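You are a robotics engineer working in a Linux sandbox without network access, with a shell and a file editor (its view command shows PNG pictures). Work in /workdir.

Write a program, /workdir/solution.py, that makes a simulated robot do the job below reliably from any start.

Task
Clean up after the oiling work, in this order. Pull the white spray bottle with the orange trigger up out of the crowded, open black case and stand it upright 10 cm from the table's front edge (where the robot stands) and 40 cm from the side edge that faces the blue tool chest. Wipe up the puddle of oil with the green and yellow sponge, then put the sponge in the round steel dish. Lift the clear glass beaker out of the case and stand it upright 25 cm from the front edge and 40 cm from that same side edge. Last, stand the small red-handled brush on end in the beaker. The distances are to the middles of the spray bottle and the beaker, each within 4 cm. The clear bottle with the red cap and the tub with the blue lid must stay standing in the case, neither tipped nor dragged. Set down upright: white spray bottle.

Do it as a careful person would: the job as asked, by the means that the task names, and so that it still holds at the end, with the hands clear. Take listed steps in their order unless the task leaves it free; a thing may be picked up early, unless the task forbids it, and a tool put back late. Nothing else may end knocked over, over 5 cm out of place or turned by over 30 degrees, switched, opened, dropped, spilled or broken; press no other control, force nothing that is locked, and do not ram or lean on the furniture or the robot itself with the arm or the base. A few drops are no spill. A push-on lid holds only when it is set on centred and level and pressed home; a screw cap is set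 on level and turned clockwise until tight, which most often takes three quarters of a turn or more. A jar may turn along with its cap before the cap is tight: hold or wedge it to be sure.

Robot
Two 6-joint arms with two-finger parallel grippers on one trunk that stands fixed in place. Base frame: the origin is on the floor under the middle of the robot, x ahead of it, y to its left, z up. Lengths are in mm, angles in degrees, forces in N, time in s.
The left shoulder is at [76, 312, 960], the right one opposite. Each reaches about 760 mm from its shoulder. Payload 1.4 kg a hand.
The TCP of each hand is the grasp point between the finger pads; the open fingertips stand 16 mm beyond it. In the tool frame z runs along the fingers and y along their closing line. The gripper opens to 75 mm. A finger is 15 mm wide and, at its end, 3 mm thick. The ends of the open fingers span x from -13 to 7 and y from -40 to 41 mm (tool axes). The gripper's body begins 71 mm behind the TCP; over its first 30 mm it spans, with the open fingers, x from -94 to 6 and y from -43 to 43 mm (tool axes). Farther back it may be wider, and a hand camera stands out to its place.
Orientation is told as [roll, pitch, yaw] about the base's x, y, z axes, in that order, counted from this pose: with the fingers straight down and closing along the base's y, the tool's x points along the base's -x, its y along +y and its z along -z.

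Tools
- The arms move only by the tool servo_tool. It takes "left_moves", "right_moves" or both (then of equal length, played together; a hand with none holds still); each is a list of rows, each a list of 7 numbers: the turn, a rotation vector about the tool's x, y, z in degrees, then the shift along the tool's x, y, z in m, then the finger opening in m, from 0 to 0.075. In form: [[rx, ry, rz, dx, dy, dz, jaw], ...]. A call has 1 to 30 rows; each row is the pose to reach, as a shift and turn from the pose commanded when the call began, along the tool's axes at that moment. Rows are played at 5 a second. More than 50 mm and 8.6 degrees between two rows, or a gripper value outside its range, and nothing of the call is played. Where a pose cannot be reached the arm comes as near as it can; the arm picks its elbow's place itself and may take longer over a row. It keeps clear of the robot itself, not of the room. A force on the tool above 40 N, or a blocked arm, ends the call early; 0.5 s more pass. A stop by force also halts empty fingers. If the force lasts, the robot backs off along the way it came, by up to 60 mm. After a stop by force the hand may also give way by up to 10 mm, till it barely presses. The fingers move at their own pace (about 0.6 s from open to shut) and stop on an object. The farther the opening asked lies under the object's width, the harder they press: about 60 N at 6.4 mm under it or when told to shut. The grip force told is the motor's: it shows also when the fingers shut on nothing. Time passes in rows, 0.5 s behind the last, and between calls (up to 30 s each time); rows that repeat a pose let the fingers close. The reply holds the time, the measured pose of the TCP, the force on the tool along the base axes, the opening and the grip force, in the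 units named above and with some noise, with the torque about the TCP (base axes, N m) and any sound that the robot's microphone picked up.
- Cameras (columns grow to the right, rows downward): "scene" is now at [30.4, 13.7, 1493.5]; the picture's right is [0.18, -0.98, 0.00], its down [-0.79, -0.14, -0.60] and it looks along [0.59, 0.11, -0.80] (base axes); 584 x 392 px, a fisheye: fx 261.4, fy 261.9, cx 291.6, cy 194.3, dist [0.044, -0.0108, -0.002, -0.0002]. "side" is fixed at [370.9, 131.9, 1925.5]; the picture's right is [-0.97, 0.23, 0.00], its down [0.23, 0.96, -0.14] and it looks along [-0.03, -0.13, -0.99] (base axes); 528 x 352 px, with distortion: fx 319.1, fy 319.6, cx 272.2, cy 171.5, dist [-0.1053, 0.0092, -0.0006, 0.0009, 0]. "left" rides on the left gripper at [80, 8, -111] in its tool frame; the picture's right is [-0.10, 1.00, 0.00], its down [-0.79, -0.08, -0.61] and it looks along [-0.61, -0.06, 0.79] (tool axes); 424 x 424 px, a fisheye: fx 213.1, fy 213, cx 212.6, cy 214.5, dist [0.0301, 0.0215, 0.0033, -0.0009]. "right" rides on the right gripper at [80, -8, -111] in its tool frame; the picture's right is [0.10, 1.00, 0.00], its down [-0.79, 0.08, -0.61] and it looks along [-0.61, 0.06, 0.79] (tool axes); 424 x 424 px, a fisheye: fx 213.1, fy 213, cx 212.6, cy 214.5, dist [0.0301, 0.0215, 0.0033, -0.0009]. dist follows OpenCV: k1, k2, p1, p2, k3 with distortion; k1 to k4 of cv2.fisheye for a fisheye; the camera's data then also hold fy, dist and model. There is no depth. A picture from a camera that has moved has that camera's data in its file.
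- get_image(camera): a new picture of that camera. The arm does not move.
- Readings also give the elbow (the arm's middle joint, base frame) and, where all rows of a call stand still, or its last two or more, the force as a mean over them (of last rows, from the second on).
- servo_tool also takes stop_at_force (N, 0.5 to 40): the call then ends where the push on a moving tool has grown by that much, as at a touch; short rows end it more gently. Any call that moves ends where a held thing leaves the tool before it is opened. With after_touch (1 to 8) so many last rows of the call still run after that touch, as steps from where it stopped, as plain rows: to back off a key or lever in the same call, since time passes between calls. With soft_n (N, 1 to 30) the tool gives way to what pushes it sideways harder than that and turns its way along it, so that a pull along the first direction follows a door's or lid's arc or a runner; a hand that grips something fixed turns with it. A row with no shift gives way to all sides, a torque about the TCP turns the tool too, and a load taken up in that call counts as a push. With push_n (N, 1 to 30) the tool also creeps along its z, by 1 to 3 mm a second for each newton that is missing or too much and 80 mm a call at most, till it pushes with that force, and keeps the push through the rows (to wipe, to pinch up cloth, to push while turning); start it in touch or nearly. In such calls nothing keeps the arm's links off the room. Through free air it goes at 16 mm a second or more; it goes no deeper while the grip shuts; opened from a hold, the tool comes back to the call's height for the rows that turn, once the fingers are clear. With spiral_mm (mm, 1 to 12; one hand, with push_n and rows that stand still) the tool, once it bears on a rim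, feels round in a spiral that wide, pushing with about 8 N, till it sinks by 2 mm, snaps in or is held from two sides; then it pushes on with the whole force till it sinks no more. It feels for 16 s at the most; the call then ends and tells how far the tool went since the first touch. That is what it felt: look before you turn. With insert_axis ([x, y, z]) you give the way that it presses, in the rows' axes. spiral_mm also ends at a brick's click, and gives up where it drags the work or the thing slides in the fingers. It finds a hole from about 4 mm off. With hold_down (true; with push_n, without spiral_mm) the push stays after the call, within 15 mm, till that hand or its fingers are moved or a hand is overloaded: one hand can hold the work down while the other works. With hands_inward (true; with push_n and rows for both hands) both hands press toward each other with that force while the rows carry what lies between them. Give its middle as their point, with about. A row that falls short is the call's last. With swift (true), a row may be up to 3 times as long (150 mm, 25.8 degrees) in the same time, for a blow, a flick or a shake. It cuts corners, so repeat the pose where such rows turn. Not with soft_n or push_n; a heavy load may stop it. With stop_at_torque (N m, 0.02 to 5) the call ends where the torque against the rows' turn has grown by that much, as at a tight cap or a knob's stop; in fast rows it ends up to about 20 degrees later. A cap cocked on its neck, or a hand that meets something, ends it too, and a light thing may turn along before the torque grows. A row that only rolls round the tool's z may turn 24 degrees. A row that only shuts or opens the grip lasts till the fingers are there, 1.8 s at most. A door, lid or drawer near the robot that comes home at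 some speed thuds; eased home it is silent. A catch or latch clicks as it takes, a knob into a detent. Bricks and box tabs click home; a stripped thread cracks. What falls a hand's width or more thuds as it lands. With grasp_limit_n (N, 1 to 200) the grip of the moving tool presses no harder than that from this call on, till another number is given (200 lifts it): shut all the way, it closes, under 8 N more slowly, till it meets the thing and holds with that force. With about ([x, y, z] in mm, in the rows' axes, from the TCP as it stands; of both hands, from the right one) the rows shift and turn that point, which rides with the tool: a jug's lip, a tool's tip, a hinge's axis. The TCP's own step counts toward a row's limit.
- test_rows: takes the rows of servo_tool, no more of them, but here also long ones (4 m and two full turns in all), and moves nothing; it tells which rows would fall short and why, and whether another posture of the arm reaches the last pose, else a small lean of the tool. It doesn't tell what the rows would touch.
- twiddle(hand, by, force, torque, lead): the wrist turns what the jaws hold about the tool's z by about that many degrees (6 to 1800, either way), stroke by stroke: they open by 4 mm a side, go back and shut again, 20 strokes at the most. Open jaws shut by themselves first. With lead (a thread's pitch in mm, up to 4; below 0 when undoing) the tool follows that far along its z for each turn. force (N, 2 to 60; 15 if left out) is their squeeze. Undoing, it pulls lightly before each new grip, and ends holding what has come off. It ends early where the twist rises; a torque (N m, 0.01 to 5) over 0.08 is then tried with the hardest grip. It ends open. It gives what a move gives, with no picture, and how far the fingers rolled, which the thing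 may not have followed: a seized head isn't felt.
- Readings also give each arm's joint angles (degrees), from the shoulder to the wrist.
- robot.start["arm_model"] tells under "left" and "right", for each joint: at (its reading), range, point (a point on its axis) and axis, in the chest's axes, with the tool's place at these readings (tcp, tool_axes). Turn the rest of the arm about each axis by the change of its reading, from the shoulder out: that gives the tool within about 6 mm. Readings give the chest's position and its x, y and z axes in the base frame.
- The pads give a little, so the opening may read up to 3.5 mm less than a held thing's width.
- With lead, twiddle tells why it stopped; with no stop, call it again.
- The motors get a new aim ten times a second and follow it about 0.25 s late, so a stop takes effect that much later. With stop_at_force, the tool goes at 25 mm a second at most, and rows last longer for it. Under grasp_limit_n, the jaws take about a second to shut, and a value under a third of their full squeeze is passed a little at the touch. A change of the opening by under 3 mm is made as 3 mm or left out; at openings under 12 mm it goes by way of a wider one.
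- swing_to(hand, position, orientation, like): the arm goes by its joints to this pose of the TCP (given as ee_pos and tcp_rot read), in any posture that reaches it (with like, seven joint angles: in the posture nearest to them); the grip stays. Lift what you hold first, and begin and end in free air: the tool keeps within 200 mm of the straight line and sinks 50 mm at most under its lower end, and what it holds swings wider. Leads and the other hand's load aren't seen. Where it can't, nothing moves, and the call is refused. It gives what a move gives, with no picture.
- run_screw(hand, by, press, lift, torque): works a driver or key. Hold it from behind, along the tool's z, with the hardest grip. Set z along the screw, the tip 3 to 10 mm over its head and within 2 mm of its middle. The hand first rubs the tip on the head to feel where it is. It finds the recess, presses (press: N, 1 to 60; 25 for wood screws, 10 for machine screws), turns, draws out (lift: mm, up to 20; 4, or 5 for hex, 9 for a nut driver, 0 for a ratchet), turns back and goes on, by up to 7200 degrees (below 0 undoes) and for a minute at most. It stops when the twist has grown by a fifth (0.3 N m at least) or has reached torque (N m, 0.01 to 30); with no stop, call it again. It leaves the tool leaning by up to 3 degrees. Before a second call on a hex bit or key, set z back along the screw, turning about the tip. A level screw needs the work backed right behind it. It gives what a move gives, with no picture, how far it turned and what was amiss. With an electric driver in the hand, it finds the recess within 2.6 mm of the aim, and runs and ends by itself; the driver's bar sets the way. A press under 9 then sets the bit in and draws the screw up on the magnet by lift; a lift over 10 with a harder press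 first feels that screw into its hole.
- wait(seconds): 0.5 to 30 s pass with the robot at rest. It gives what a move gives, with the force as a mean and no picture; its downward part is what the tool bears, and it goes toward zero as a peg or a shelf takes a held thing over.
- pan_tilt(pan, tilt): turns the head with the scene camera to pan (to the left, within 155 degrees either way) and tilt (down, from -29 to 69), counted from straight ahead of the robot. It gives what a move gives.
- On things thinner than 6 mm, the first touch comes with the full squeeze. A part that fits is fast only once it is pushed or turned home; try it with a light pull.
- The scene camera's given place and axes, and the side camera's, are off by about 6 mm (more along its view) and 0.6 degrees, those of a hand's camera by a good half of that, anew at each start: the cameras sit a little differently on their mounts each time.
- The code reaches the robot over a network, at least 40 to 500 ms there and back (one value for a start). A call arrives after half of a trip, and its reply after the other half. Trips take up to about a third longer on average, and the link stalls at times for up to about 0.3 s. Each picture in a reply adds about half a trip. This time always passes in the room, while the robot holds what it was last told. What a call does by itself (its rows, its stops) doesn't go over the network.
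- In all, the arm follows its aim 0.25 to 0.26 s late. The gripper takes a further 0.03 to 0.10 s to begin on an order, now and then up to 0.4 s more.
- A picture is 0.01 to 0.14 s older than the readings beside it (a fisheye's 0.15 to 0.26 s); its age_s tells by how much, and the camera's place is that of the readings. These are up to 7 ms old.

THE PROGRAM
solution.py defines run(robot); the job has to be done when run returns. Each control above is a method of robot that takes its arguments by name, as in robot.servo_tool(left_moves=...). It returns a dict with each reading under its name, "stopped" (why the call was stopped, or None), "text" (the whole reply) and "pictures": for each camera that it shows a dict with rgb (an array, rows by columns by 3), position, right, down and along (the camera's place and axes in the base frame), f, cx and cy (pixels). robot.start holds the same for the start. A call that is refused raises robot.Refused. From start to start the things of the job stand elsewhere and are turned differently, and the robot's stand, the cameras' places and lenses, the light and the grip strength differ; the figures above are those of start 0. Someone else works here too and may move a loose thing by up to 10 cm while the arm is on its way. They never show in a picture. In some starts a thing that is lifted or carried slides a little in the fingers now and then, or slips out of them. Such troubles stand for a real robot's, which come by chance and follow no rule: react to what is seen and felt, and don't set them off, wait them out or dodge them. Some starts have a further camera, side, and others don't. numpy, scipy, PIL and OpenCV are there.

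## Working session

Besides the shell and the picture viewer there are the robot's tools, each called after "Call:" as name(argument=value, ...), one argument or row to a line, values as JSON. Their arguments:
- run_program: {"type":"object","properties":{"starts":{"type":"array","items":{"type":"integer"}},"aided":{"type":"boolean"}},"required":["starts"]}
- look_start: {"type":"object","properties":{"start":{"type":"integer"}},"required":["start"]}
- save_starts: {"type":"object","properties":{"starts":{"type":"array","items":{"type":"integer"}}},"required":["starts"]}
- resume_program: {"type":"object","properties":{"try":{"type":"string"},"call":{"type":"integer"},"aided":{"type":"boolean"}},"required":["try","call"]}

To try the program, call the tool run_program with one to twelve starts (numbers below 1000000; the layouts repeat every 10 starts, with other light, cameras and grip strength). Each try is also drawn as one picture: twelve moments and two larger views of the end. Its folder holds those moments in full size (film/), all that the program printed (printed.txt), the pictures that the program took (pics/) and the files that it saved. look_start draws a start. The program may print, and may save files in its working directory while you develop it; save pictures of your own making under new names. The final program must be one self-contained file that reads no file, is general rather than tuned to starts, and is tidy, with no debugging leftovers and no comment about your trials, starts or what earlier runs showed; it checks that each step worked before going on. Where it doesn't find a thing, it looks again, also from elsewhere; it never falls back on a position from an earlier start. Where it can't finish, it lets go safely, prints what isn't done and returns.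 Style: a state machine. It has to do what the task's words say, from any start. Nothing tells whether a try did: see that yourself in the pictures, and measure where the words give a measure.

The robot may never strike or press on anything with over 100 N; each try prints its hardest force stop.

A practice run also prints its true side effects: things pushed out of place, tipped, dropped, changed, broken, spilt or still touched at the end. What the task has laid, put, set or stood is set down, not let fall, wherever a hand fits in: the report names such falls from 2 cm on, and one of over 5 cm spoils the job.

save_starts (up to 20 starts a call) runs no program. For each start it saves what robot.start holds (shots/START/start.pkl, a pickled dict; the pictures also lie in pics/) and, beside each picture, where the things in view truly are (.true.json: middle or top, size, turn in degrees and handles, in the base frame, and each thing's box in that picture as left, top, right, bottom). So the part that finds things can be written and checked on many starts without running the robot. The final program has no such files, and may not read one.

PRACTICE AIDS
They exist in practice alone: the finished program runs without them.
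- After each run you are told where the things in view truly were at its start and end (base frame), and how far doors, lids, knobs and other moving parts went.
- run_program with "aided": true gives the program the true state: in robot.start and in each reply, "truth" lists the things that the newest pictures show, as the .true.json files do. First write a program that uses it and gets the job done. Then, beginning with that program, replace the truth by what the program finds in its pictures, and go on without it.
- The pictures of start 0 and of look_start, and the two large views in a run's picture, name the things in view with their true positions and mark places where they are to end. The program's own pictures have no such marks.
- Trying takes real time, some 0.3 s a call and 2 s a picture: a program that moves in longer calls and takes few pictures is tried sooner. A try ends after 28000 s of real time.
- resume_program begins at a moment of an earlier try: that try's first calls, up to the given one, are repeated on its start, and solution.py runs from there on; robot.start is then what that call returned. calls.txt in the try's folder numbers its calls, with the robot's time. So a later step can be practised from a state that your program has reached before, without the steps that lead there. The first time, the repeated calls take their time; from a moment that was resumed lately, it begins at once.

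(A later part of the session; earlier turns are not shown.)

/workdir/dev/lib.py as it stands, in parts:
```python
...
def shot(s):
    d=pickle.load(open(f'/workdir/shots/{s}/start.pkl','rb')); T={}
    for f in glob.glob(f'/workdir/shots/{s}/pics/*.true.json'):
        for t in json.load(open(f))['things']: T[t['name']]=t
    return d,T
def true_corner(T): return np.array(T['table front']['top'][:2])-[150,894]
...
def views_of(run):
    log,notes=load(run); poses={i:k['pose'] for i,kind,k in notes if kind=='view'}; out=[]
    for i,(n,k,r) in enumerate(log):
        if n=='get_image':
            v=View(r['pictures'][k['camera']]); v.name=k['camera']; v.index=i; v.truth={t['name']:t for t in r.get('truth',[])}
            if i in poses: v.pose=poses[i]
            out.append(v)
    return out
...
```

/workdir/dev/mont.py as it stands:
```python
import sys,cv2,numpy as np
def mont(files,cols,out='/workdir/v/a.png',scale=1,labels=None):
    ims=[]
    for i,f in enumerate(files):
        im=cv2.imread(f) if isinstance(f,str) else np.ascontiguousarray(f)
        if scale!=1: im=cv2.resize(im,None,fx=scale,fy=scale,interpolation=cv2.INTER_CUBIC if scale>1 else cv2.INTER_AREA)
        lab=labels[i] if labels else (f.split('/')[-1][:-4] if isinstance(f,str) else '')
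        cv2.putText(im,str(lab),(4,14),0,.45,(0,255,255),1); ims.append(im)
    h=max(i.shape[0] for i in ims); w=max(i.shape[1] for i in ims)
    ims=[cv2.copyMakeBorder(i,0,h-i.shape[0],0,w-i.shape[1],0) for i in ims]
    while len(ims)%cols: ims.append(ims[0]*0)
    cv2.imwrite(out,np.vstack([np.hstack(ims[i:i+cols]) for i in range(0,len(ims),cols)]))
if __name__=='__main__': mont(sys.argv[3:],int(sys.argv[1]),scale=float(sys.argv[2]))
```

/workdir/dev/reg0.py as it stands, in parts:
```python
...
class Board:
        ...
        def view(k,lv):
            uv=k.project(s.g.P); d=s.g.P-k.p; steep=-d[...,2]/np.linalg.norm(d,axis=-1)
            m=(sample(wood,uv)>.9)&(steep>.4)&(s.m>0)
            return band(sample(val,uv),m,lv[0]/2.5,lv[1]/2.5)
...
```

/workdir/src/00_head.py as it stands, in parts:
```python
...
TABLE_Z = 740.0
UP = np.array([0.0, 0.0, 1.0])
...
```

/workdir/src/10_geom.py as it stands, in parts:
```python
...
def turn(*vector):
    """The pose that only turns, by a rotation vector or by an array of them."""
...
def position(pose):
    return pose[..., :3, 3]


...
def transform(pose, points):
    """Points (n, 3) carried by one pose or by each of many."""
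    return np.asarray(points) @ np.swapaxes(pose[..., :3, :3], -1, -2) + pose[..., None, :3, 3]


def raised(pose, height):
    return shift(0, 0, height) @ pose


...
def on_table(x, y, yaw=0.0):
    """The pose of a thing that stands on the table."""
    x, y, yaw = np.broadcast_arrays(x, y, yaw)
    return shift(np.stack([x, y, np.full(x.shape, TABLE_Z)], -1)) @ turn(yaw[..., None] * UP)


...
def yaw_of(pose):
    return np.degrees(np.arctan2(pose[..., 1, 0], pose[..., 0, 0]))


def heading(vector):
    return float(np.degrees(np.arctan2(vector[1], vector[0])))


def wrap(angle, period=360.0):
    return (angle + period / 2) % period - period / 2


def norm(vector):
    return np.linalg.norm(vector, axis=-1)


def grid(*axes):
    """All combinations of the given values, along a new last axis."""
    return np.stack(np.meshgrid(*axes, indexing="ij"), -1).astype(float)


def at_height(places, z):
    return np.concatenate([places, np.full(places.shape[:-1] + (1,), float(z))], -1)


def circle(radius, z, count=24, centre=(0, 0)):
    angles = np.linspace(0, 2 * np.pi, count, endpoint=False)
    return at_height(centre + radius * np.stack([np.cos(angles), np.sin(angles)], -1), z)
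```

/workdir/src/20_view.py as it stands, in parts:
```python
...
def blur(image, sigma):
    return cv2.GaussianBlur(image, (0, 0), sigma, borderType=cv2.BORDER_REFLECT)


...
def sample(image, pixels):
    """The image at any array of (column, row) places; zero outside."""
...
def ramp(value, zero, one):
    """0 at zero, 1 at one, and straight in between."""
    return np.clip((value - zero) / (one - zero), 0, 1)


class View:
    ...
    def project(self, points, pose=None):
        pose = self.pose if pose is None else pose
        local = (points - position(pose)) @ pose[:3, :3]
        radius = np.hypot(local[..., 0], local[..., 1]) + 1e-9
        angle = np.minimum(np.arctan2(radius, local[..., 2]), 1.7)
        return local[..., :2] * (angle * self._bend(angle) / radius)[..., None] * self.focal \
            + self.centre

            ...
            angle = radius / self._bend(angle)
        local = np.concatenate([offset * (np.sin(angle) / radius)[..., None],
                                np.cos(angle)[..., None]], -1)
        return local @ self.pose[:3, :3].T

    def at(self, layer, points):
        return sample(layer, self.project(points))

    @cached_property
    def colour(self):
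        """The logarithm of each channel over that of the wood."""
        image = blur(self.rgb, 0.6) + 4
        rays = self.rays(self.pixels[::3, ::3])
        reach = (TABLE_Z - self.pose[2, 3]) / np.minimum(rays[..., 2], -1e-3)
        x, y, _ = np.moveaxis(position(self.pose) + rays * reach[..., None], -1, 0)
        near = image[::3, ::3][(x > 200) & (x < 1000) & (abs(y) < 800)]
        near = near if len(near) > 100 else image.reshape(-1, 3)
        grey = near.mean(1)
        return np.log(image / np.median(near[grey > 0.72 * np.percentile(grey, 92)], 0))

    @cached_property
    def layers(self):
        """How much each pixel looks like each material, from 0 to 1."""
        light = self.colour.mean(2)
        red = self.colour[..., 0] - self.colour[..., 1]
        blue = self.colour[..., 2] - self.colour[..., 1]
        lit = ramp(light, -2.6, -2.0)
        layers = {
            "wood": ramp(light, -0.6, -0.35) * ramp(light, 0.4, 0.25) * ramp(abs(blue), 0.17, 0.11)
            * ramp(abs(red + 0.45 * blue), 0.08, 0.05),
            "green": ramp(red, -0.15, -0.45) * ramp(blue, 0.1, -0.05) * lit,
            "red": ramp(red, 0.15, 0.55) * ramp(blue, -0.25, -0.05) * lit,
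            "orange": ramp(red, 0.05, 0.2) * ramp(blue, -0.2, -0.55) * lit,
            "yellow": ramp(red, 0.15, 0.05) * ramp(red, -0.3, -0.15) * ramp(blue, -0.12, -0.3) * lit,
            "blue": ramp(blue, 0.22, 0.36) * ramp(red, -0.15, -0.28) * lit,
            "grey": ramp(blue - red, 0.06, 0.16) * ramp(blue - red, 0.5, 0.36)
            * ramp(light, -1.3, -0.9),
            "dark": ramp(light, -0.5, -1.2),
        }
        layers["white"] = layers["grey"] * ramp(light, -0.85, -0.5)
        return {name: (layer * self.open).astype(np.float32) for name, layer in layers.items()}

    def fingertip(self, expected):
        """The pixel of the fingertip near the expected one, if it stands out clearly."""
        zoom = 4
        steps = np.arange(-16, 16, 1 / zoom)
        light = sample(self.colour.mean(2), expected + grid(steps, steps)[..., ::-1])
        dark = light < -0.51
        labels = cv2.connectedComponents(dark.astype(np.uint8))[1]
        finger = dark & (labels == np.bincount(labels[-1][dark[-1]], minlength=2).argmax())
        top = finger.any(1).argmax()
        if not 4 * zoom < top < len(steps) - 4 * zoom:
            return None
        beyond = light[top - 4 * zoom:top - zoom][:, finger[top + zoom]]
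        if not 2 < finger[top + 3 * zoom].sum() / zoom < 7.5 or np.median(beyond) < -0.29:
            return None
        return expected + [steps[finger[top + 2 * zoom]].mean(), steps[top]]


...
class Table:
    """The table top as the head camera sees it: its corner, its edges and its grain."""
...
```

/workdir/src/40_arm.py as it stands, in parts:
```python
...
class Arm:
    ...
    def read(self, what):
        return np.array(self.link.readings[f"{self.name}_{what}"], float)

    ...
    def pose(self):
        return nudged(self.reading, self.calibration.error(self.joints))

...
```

View /workdir/v/a.png

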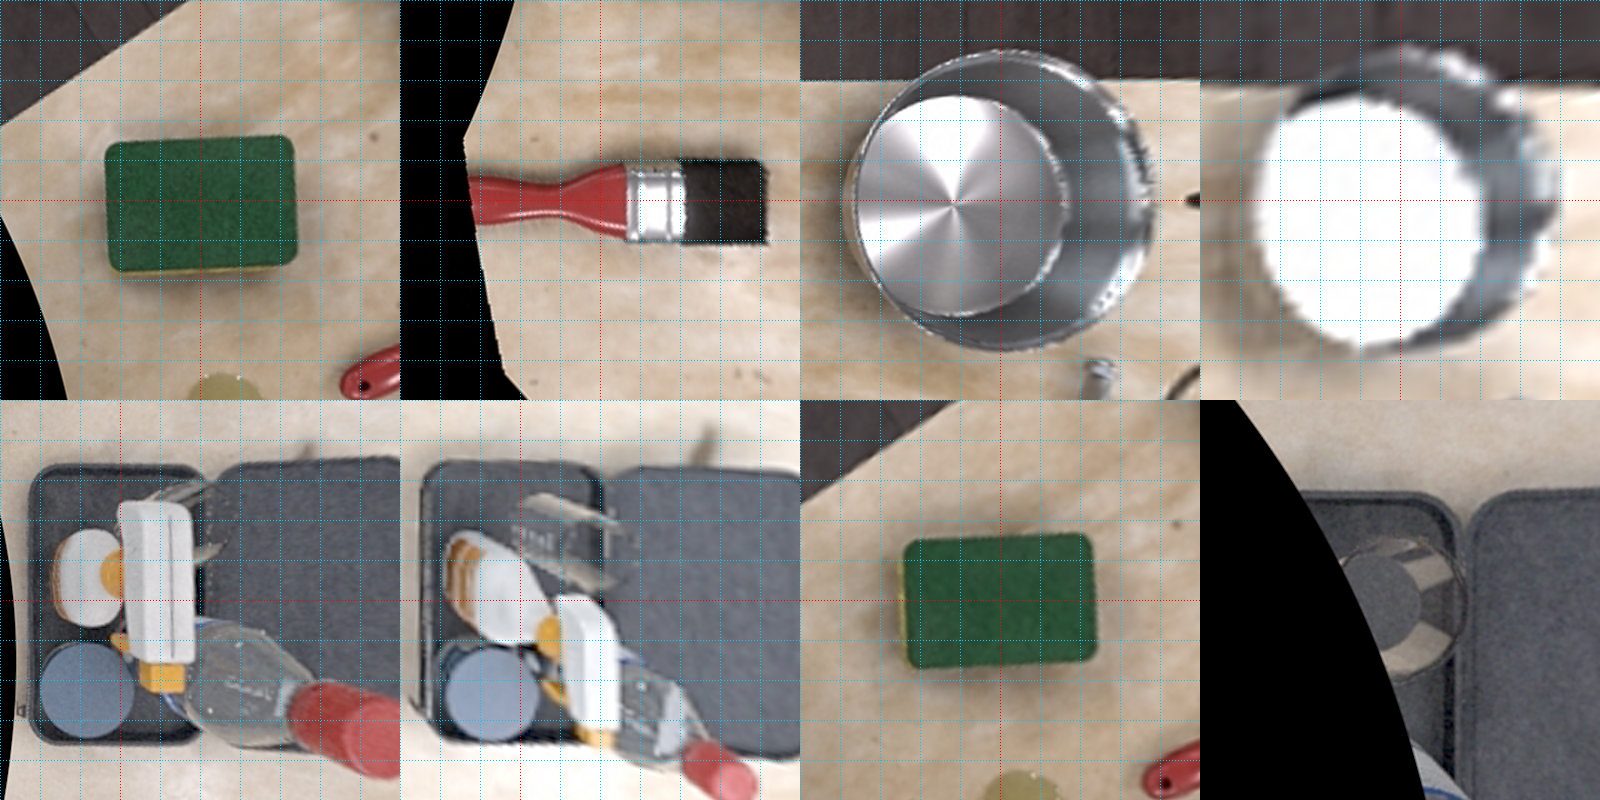

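```bash
cd /workdir; cat > src/30_things.py <<'E'
# ------------------------------------------------------------------ things

def patch(xs, ys, zs):
    return grid(*map(np.atleast_1d, (xs, ys, zs))).reshape(-1, 3)


def frame(half_x, half_y, z, corner=8, centre=(0, 0)):
    """Points along the straight parts of a rectangle's outline."""
    xs = np.linspace(corner - half_x, half_x - corner, 7)
    ys = np.linspace(corner - half_y, half_y - corner, 7)
    return np.vstack([patch(xs, [-half_y, half_y], z), patch([-half_x, half_x], ys, z)]) + [*centre, 0]


def flanks(profile, z, margin):
    """Points along both sides of a flat shape that is given as (x, half width)."""
    return np.array([(x, side * (half + margin), z) for x, half in profile for side in (-1, 1)])


@dataclass(frozen=True, eq=False)
class Kind:
    """What a thing looks like and what room it takes, in its own frame on the table.

    colours: (layer, points, weight); a negative weight asks for the layer's absence. The first
    point of all is the one by which candidates are sought. rings: (radius, z, weight) of round
    outlines. solids: upright prisms (x, y, half x, half y, corner radius, top). period: the turn
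    after which it looks the same, 0 if it is round.
    """
    name: str
    solids: tuple
    colours: tuple = ()
    rings: tuple = ()
    walls: float = 0.0
    period: float = 0.0
    enough: float = 0.7


HANDLE_PROFILE = ((-74, 9), (-64, 12), (-52, 11), (-38, 9), (-24, 8), (-10, 11), (0, 16), (8, 18))
BRISTLE_PROFILE = ((46, 20), (56, 20), (66, 20), (76, 20))

SPRAY = Kind(
    "spray bottle", period=360, enough=0.62,
    solids=((0, 0, 42, 26, 22, 105), (0, 0, 30, 20, 18, 140), (9, 0, 49, 12, 4, 225)),
    colours=(("white", patch([8, -22, -7, 23, 40], [0, -10, 10], 223), 3),
             ("white", patch([-30, -10, 15, 42], [-11, 11], 204), 2),
             ("white", patch(-36, [-9, 0, 9], [190, 205]), 1),
             ("orange", patch([50, 56], [-6, 0, 6], 222), 2),
             ("pale", np.vstack([circle(1, 0, 10) * [38, 22, 0] + [0, 0, z] for z in (25, 85)]), 1.5),
             ("pale", circle(14, 172, 8), 1)))
SPONGE = Kind(
    "sponge", period=180, solids=((0, 0, 48, 33, 8, 32),),
    colours=(("green", patch([0, -25, 25], [0, -15, 15], 31), 1),
             ("green", frame(45, 29.5, 31), 2), ("green", frame(51, 35.5, 31), -2)))
BRUSH = Kind(
    "brush", period=360, enough=0.66, solids=((-41, 0, 41, 12, 8, 13), (41, 0, 42, 20, 3, 13)),
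    colours=(("red", patch([-35, -78, -60, -20, -5, 9], 0, 10), 2),
             ("red", flanks(HANDLE_PROFILE, 8, -3), 2), ("red", flanks(HANDLE_PROFILE, 8, 4), -1.5),
             ("red", np.vstack([patch(17, [-10, 0, 10], 11), patch(-87, [-3, 3], 7)]), -1),
             ("dark", np.vstack([flanks(BRISTLE_PROFILE, 9, -3), patch([46, 79], [-8, 8], 9)]), 2),
             ("dark", np.vstack([flanks(BRISTLE_PROFILE, 6, 6), patch(89, [-8, 8], 6)]), -1)))
DISH = Kind(
    "dish", enough=0.6, solids=((0, 0, 75, 75, 75, 42),), rings=((74, 42, 2),),
    colours=(("steel", np.vstack([circle(20, 42, 6), circle(45, 42, 12)]), 1),
             ("steel", circle(69, 42), 2), ("steel", circle(83, 42), -1.5)))
BEAKER = Kind(
    "beaker", enough=0.3, solids=((0, 0, 36, 36, 36, 95),),
    rings=((34.5, 94, 3), (32, 3, 1.5)), walls=2)
BOTTLE = Kind(
    "clear bottle", enough=0.75, solids=((0, 0, 39, 39, 39, 190), (0, 0, 22, 22, 22, 247)),
    colours=(("red", circle(5, 246, 3), 1), ("red", np.vstack([circle(15, 245), circle(15, 227)]), 2),
             ("red", circle(34, 237), -1)))
TUB = Kind(
    "tub", solids=((0, 0, 43, 43, 43, 50),),
    colours=(("blue", circle(15, 49, 5), 1), ("blue", circle(39, 49), 2), ("blue", circle(50, 49), -1)))
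CASE = Kind(
    "case", period=360, enough=0.7,
    solids=((0, 0, 92, 142, 28, 28), (135, 0, 45, 142, 10, 40), (225, 0, 47, 142, 28, 52)),
    colours=(("dark", patch([200, 130, 250], [0, -100, 100], 40), 1),
             ("dark", np.vstack([frame(84, 135, 26, 30), frame(82, 135, 40, 30, (183, 0))]), 2),
             ("dark", np.vstack([patch(np.linspace(-60, 240, 9), [-150, 150], 28),
                                 patch([-112, 282], np.linspace(-100, 100, 6), 36)]), -2)))


@dataclass(frozen=True, eq=False)
class Thing:
    kind: Kind
    pose: np.ndarray
    score: float = 1.0

    @property
    def place(self):
        return position(self.pose)[:2]

    def distance(self, points):
        """How far points lie outside the thing."""
        local = (points - position(self.pose)) @ self.pose[:3, :3]
        distances = []
        for x, y, half_x, half_y, radius, top in self.kind.solids:
            beside = abs(local[..., :2] - [x, y]) - [half_x - radius, half_y - radius]
            beside = norm(np.maximum(beside, 0)) + np.minimum(beside.max(-1), 0) - radius
            above = local[..., 2] - top
            distances.append(np.hypot(np.maximum(beside, 0), np.maximum(above, 0))
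                             + np.minimum(np.maximum(beside, above), 0))
        return np.min(distances, 0)


def outline_strength(view, points, tangents):
    """How clearly an edge runs through each point along its tangent, and whether it is in sight."""
    pixels = view.project(points)
    along = view.project(points + tangents) - pixels
    u, v = np.moveaxis(along / (norm(along)[..., None] + 1e-9), -1, 0)
    uu, uv, vv = np.moveaxis(sample(view.edges, pixels), -1, 0)
    across = np.sqrt(np.maximum(uu * v * v - 2 * uv * u * v + vv * u * u, 0))
    lengthwise = np.sqrt(np.maximum(uu * u * u + 2 * uv * u * v + vv * v * v, 0))
    strength = np.maximum(across - lengthwise, 0)
    return strength / (strength + 0.012 + lengthwise), sample(view.open, pixels)


def likeness(kind, view, poses):
    """How well a view fits a thing of this kind at each of the poses, from 0 to 1."""
    parts = []
    for layer, points, weight in kind.colours:
        pixels = view.project(transform(poses, points))
        seen, visible = sample(view.layers[layer], pixels), sample(view.open, pixels)
        parts.append((seen if weight > 0 else visible - seen, visible, abs(weight)))
    for radius, z, weight in kind.rings:
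        ring = circle(radius, z, 32)
        tangents = np.cross(UP, ring) / radius
        strength, visible = outline_strength(view, transform(poses, ring), tangents)
        parts.append((strength * visible, visible, weight))
    if kind.walls:
        radius, top, _ = kind.rings[0]
        sight = (position(poses) - position(view.pose)) * [1, 1, 0]
        sine = np.minimum(radius / norm(sight), 1)[:, None]
        sight /= norm(sight)[:, None]
        beside = np.cross(UP, sight) * np.sqrt(1 - sine ** 2)
        feet = position(poses)[:, None] + (radius - 1) * np.stack([beside - sight * sine,
                                                                   -beside - sight * sine], 1)
        points = feet[:, :, None] + np.linspace(10, top - 8, 8)[:, None] * UP
        strength, visible = outline_strength(view, points.reshape(len(poses), -1, 3), UP)
        parts.append((strength * visible, visible, kind.walls))
    total = sum(weight * seen.mean(-1) for seen, _, weight in parts)
    in_sight = sum(weight * visible.mean(-1) for _, visible, weight in parts)
    return total / np.maximum(in_sight, 0.8 * sum(weight for *_, weight in parts))


def locate(kind, views, places, floor=0.0):
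    """The thing of this kind that fits the views best at one of the places, however poorly."""
    def rate(states):
        poses = raised(on_table(*states.T), floor)
        return np.mean([likeness(kind, view, poses) for view in views], 0)

    if kind.colours:
        layer, points, _ = kind.colours[0]
        spots = at_height(places, TABLE_Z + floor + points[0, 2])
        lead = norm(points[0, :2]) if kind.period else 0
        hints = np.mean([view.at(view.layers[layer], spots) for view in views], 0)
        places = places[np.argsort(-hints)[:max(40, (hints > 0.5).sum())]]
        places = places[::max(1, len(places) * int(max(1, kind.period / 10)) // 12000)]
    yaws = np.arange(0, kind.period or 1, 10)
    states = np.hstack([np.repeat(places, len(yaws), 0), np.tile(yaws, len(places))[:, None]])
    if kind.period:
        states[:, :2] -= transform(turn(states[:, 2:] * UP), points[:1])[:, 0, :2]
    scores = np.concatenate([rate(part) for part in np.array_split(states, 1 + len(states) // 4000)])
    moves = grid([0, -1, 1], [0, -1, 1], [0, -1, 1] if kind.period else [0]).reshape(-1, 3)
    found = []
    for _ in range(4):
        state = states[scores.argmax()]
        scores[(norm(states[:, :2] - state[:2]) < 15) & (abs(wrap(states[:, 2] - state[2])) < 30)] = -1
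        for step in (3, 3, 3, 1.5, 1.5, 0.7, 0.7, 0.35):
            nearby = rate(state + step * moves)
            state = state + step * moves[nearby.argmax()]
        found.append(Thing(kind, raised(on_table(*state), floor), nearby.max()))
    return max(found, key=lambda thing: thing.score)


E
python3 - <<'E'
s=open('/workdir/src/20_view.py').read()
s=s.replace('''        layers["white"] = layers["grey"] * ramp(light, -0.85, -0.5)
''','''        layers["white"] = layers["grey"] * ramp(light, -0.85, -0.5)
        layers["pale"] = np.maximum(layers["grey"], layers["orange"])
        layers["steel"] = ramp(blue - red, 0.08, 0.16) * ramp(blue - red, 0.5, 0.36) \\
            * ramp(light, -1.5, -1.1)
''')
s=s.replace('''    def fingertip(self''','''    @cached_property
    def edges(self):
        """The structure tensor of the brightness."""
        down, right = np.gradient(np.log(blur(self.rgb.mean(2), 0.7) + 25))
        return blur(np.dstack([right * right, right * down, down * down]), 1.0)

    def fingertip(self''')
open('/workdir/src/20_view.py','w').write(s)
s=open('/workdir/src/30_things.py').read()
s=s.replace("        lead = norm(points[0, :2]) if kind.period else 0\n","")
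open('/workdir/src/30_things.py','w').write(s)
E
cat >> dev/lib.py <<'E'
KINDS={'degreaser bottle':SPRAY,'sponge':SPONGE,'grease brush':BRUSH,'parts dish':DISH,'measuring beaker':BEAKER,'white spirit bottle':BOTTLE,'grease lid':TUB,'zip case':CASE}
def true_state(name,t):
    x,y=t['centre'][:2]; yaw=t.get('yaw',0); a=np.radians(yaw)
    if name=='degreaser bottle': x+=6.5*np.cos(a); y+=6.5*np.sin(a); yaw+=180
    if name=='measuring beaker': x-=2*np.cos(a); y-=2*np.sin(a)
    if name=='sponge':
        c=np.array(t['corners'])[:,:2]; yaw=np.nan
        for i in range(4):
            e=c[i]-c[i-1]
            if abs(norm(e)-89.5)<2.5: yaw=heading(e)
    return np.array([x,y,yaw])
E
cat > dev/t_find.py <<'E'
from lib import *
runs=sys.argv[2:]; only=sys.argv[1].split(',')
for run in runs:
    V=views_of(run); tb=Table(V[:2]); T=shot(int(run.split('start')[1])%10)[1]; off=position(tb.corner)[:2]-true_corner(T)
    allp=transform(tb.corner,at_height(grid(np.arange(0,560,4),np.arange(0,900,4)).reshape(-1,2),0))[:,:2]
    for name,kind in KINDS.items():
        if only!=['all'] and kind.name.split()[0] not in only: continue
        ts=true_state(name,T[name]); ts[:2]+=off; out=[]; t0=time.time()
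        for v in V[1:]:
            th=locate(kind,[v],allp[norm(allp-ts[:2])<(130 if v.name!='scene' else 2000)],3 if kind in (SPRAY,BEAKER,BOTTLE,TUB) else 0)
            e=np.r_[th.place-ts[:2],wrap(yaw_of(th.pose)-ts[2],kind.period) if kind.period else 0]
            if th.score>.15 and (norm(e[:2])<20 or th.score>kind.enough-.1): out.append('%s%d %.2f(%.0f,%.0f%s)'%(v.name[0],v.index,th.score,e[0],e[1],',%.0f'%e[2] if kind.period else ''))
        print(run[-7:],kind.name,'%.1fs'%((time.time()-t0)/len(V)),*out)
E
cd dev; python3 t_find.py all 006_start11 006_start23
```

```text
start11 spray bottle 0.1s s7 0.81(-6,-1,8) r21 0.91(-90,27,122) l27 0.89(0,0,6) l32 0.95(-2,4,-1) l35 0.91(-3,1,-0) l38 0.94(-0,4,0) l56 0.96(-5,2,-4) l61 0.85(17,-3,23)
start11 sponge 0.0s s7 0.83(-2,0,-1) r11 0.98(-1,0,0) r14 1.00(-1,2,0) r24 0.98(-1,-1,-1) l27 0.76(-3,4,1) l32 0.60(35,26,4) l35 0.66(-5,3,5) l38 0.82(-2,2,1) l43 0.84(-1,2,0) l48 0.71(15,13,2) l51 0.83(-1,4,-0) l56 0.75(3,8,0) l61 0.57(1,3,59)
start11 brush 0.1s s7 0.84(-1,1,0) r11 0.94(-1,0,0) r14 0.93(-2,2,-0) r17 0.87(2,0,2) r24 0.94(-2,-1,-0) l27 0.92(0,4,-1) l32 0.96(1,3,-1) l35 0.73(-2,4,-1) l38 0.96(0,3,-0) l43 0.98(-1,2,-0) l48 0.97(0,3,-1) l51 0.98(-2,3,-1) l56 0.93(-1,5,0) l61 0.87(-2,5,-1)
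start11 dish 0.0s s7 0.82(3,-1) r11 0.78(0,2) r14 0.66(-1,-0) r17 0.88(3,-0) r24 0.79(-1,0) l27 0.78(7,-6) l32 0.79(5,-6) l38 0.81(6,-4) l43 0.81(7,-6) l48 0.72(6,-6) l51 0.81(2,-4) l56 0.72(3,-2) l61 0.63(137,-45)
start11 beaker 0.1s s7 0.52(-85,40) r11 0.43(1,-3) r14 0.29(68,-3) r21 0.41(-3,1) r24 0.35(1,-5) l27 0.40(22,123) l32 0.43(-99,-25) l35 0.59(-3,0) l38 0.45(-103,-26) l43 0.37(1,2) l48 0.32(2,2) l51 0.30(4,0) l56 0.38(-85,37) l61 0.36(108,-21)
start11 clear bottle 0.0s s7 0.98(-6,1) l27 0.96(-1,4) l32 1.00(-5,4) l35 1.00(-2,4) l38 0.98(-2,5) l56 0.92(-11,1) l61 0.60(19,-4)
start11 tub 0.0s l27 0.82(-6,4) l32 0.69(-2,4) l35 0.72(1,1) l38 0.62(-6,1) l56 0.57(-9,2) l61 0.80(-8,3)
start11 case 0.1s s7 0.82(-10,5,2) r11 0.73(287,59,-158) r14 0.67(301,-5,-173) r21 0.74(248,-26,-178) r24 0.67(311,23,-170) l27 0.72(-184,14,-3) l32 0.78(338,3,178) l35 0.70(121,-178,90) l38 0.71(316,7,-179) l43 0.76(339,33,-168) l48 0.75(341,5,178) l51 0.77(329,9,-180) l56 0.72(32,137,-87) l61 0.74(155,7,-180)
start23 spray bottle 0.1s s7 0.80(-8,-10,7) r21 0.91(-82,6,127) l29 0.86(-7,-4,12) l34 0.88(-4,-6,1) l39 0.88(-3,-1,-1) l42 0.86(-5,-7,1) l56 0.88(-11,-7,-2) l61 0.90(-3,-2,38)
start23 sponge 0.0s s7 0.83(-1,1,2) r10 0.94(-2,0,1) r13 0.95(-4,1,-0) r25 0.94(-3,0,1) l39 0.64(-7,2,1) l45 0.64(19,-5,-90) l53 0.62(24,-2,-79) l56 0.72(-6,2,-1)
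start23 brush 0.0s s7 0.86(-3,-1,0) r10 0.99(-3,-3,0) r13 0.91(-4,-3,-1) r18 0.84(-1,-3,-1) r25 0.98(-4,-4,0) l29 0.91(-3,-0,-0) l34 0.94(-2,-1,-0) l39 0.91(-3,2,-1) l42 0.94(-1,-1,-0) l45 0.97(-2,-1,-1) l50 0.98(-0,0,0) l53 0.97(-3,-0,-0) l56 0.90(-3,-1,-0) l61 0.87(-5,2,-0)
start23 dish 0.0s s7 0.81(-5,1) r10 0.87(-5,-0) r13 0.80(-6,3) r18 0.86(-2,-1) r25 0.88(-6,-1) l29 0.76(-3,-5) l34 0.82(-4,-4) l42 0.80(-4,-5) l45 0.86(-3,-2) l50 0.75(-3,-1) l53 0.85(-4,-2) l56 0.79(-2,-3) l61 0.65(-2,-5)
start23 beaker 0.1s s7 0.53(-96,12) r10 0.28(-9,-8) r13 0.30(53,-32) r21 0.48(-10,-9) r25 0.28(-19,-36) l29 0.41(6,93) l34 0.40(-85,26) l39 0.52(70,49) l42 0.42(-112,-56) l45 0.42(-11,-5) l50 0.36(-4,-2) l53 0.42(-10,-3) l56 0.39(-67,-59) l61 0.36(86,18)
start23 clear bottle 0.0s s7 0.97(-11,-9) l29 0.95(-12,-4) l34 1.00(-7,-5) l39 1.00(-6,-2) l42 0.99(-12,-7) l56 0.93(-11,-5)
start23 tub 0.0s l29 0.86(-7,-5) l34 0.71(-3,-5) l39 0.74(1,-5) l42 0.66(-2,-8) l56 0.57(-9,-7) l61 0.86(-10,-8)
start23 case 0.1s s7 0.87(1,-5,2) r10 0.69(310,60,-156) r13 0.69(291,-45,179) r21 0.71(241,-33,179) r25 0.68(311,-22,-180) l29 0.72(-69,137,-90) l34 0.77(334,-5,-180) l39 0.69(83,-213,86) l42 0.72(205,-7,178) l45 0.78(323,-3,-180) l50 0.74(324,-73,157) l53 0.78(322,-1,-180) l56 0.74(34,139,-91) l61 0.77(147,0,178)
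```

```bash
cd /workdir && ls -la . src dev runs && cat build.sh && cat src/00_head.py src/10_geom.py
```

```text
.:
total 76
drwxr-xr-x 10 agent agent  4096 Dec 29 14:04 .
drwxr-xr-x 22 root  root   4096 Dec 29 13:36 ..
drwxr-xr-x  2 agent agent  4096 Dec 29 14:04 __pycache__
-rwxr-xr-x  1 agent agent   193 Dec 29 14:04 build.sh
drwxr-xr-x  2 agent agent  4096 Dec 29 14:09 dev
drwxr-xr-x  2 agent agent  4096 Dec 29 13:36 pics
drwxr-xr-x 11 agent agent  4096 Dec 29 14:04 runs
drwxr-xr-x 42 agent agent  4096 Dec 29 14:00 shots
-rw-r--r--  1 agent agent 32263 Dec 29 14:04 solution.py
drwxr-xr-x  2 agent agent  4096 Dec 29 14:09 src
drwxr-xr-x  3 agent agent  4096 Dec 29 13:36 start0
drwxr-xr-x  2 agent agent  4096 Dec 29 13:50 v

dev:
total 80
drwxr-xr-x  2 agent agent 4096 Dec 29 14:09 .
drwxr-xr-x 10 agent agent 4096 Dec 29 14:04 ..
-rw-r--r--  1 agent agent 4192 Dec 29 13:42 base.py
-rw-r--r--  1 agent agent 1119 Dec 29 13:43 e1.py
-rw-r--r--  1 agent agent 1450 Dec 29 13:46 e2.py
-rw-r--r--  1 agent agent  864 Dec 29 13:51 e3.py
-rw-r--r--  1 agent agent 1380 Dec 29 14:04 e4.py
-rw-r--r--  1 agent agent 2306 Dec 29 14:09 lib.py
-rw-r--r--  1 agent agent  867 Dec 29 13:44 mont.py
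-rw-r--r--  1 agent agent 5735 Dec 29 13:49 reg0.py
-rw-r--r--  1 agent agent 1254 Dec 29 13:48 t_col.py
-rw-r--r--  1 agent agent 1015 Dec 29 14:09 t_find.py
-rw-r--r--  1 agent agent 1307 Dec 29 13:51 t_fit.py
-rw-r--r--  1 agent agent 1147 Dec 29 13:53 t_grip.py
-rw-r--r--  1 agent agent  755 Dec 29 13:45 t_ortho.py
-rw-r--r--  1 agent agent  412 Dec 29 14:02 t_table.py
-rw-r--r--  1 agent agent 1865 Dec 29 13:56 t_tips.py
-rw-r--r--  1 agent agent  761 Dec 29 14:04 wrap.py

runs:
total 44
drwxr-xr-x 11 agent agent 4096 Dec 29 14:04 .
drwxr-xr-x 10 agent agent 4096 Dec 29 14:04 ..
drwxr-xr-x  4 agent agent 4096 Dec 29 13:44 002_start0
drwxr-xr-x  4 agent agent 4096 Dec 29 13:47 003_start1
drwxr-xr-x  4 agent agent 4096 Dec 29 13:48 003_start13
drwxr-xr-x  4 agent agent 4096 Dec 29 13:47 003_start6
drwxr-xr-x  4 agent agent 4096 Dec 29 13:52 004_start6
drwxr-xr-x  4 agent agent 4096 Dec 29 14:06 006_start11
drwxr-xr-x  4 agent agent 4096 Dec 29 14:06 006_start23
drwxr-xr-x  4 agent agent 4096 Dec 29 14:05 006_start37
drwxr-xr-x  4 agent agent 4096 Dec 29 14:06 006_start8

src:
total 60
drwxr-xr-x  2 agent agent  4096 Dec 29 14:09 .
drwxr-xr-x 10 agent agent  4096 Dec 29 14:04 ..
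-rw-r--r--  1 agent agent   630 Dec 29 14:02 00_head.py
-rw-r--r--  1 agent agent  3343 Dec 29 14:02 10_geom.py
-rw-r--r--  1 agent agent 13553 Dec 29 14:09 20_view.py
-rw-r--r--  1 agent agent  8848 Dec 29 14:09 30_things.py
-rw-r--r--  1 agent agent 13044 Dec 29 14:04 40_arm.py
#!/bin/bash
# build.sh [extra files]: concatenates src/*.py and the extras into solution.py
cd /workdir; cat src/*.py "$@" > solution.py; python3 -m py_compile solution.py && wc -l solution.py
"""Clean up after the oiling work.

Lengths are in mm, angles in degrees, forces in N. A pose is a 4 x 4 matrix. All places are
told in the frame in which the head camera sees the table; each hand camera is tied to that
frame by the wood grain, which also calibrates its arm.
"""
import enum
import itertools
from dataclasses import dataclass, replace
from functools import cached_property

import cv2
import numpy as np
from scipy.optimize import minimize
from scipy.spatial.transform import Rotation

TABLE_Z = 740.0
UP = np.array([0.0, 0.0, 1.0])


class Trouble(Exception):
    """A step did not work; the text says why."""


# ------------------------------------------------------------------ geometry

def shift(*offset):
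    """The pose that only shifts, by x, y, z or by an array of such offsets."""
    offset = np.asarray(offset[0] if len(offset) == 1 else offset, float)
    pose = np.tile(np.eye(4), offset.shape[:-1] + (1, 1))
    pose[..., :3, 3] = offset
    return pose


def turn(*vector):
    """The pose that only turns, by a rotation vector or by an array of them."""
    vector = np.asarray(vector[0] if len(vector) == 1 else vector, float)
    pose = shift(np.zeros_like(vector))
    matrices = Rotation.from_rotvec(vector.reshape(-1, 3), degrees=True).as_matrix()
    pose[..., :3, :3] = matrices.reshape(vector.shape + (3,))
    return pose


def position(pose):
    return pose[..., :3, 3]


def rotation_vector(pose):
    vectors = Rotation.from_matrix(pose[..., :3, :3].reshape(-1, 3, 3)).as_rotvec(degrees=True)
    return vectors.reshape(pose.shape[:-2] + (3,))


def invert(pose):
    return np.linalg.inv(pose)


def transform(pose, points):
    """Points (n, 3) carried by one pose or by each of many."""
    return np.asarray(points) @ np.swapaxes(pose[..., :3, :3], -1, -2) + pose[..., None, :3, 3]


def raised(pose, height):
    return shift(0, 0, height) @ pose


def nudged(pose, change):
    """The pose turned about its own place by change[:3] and shifted by change[3:]."""
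    result = turn(change[..., :3]) @ pose
    result[..., :3, 3] = position(pose) + change[..., 3:]
    return result


def difference(pose, base):
    """The change that nudges base into pose."""
    return np.concatenate([rotation_vector(pose @ invert(base)),
                           position(pose) - position(base)], -1)


def line(start, end, step=30.0, step_angle=6.0):
    """Poses on the straight way from start (left out) to end."""
    change = difference(end, start)
    count = int(max(1, np.ceil(norm(change[3:]) / step), np.ceil(norm(change[:3]) / step_angle)))
    return nudged(np.tile(start, (count, 1, 1)), np.arange(1, count + 1)[:, None] / count * change)


def on_table(x, y, yaw=0.0):
    """The pose of a thing that stands on the table."""
    x, y, yaw = np.broadcast_arrays(x, y, yaw)
    return shift(np.stack([x, y, np.full(x.shape, TABLE_Z)], -1)) @ turn(yaw[..., None] * UP)


FINGERS_DOWN = turn(0, 180, 0)


def tool_pose(place, yaw=0.0, lean=0.0):
    """Fingers down at a place, closing level; a positive lean points them towards the yaw."""
    return shift(place) @ turn(0, 0, yaw) @ turn(0, -lean, 0) @ FINGERS_DOWN


def yaw_of(pose):
    return np.degrees(np.arctan2(pose[..., 1, 0], pose[..., 0, 0]))


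def heading(vector):
    return float(np.degrees(np.arctan2(vector[1], vector[0])))


def wrap(angle, period=360.0):
    return (angle + period / 2) % period - period / 2


def norm(vector):
    return np.linalg.norm(vector, axis=-1)


def grid(*axes):
    """All combinations of the given values, along a new last axis."""
    return np.stack(np.meshgrid(*axes, indexing="ij"), -1).astype(float)


def at_height(places, z):
    return np.concatenate([places, np.full(places.shape[:-1] + (1,), float(z))], -1)


def circle(radius, z, count=24, centre=(0, 0)):
    angles = np.linspace(0, 2 * np.pi, count, endpoint=False)
    return at_height(centre + radius * np.stack([np.cos(angles), np.sin(angles)], -1), z)
```

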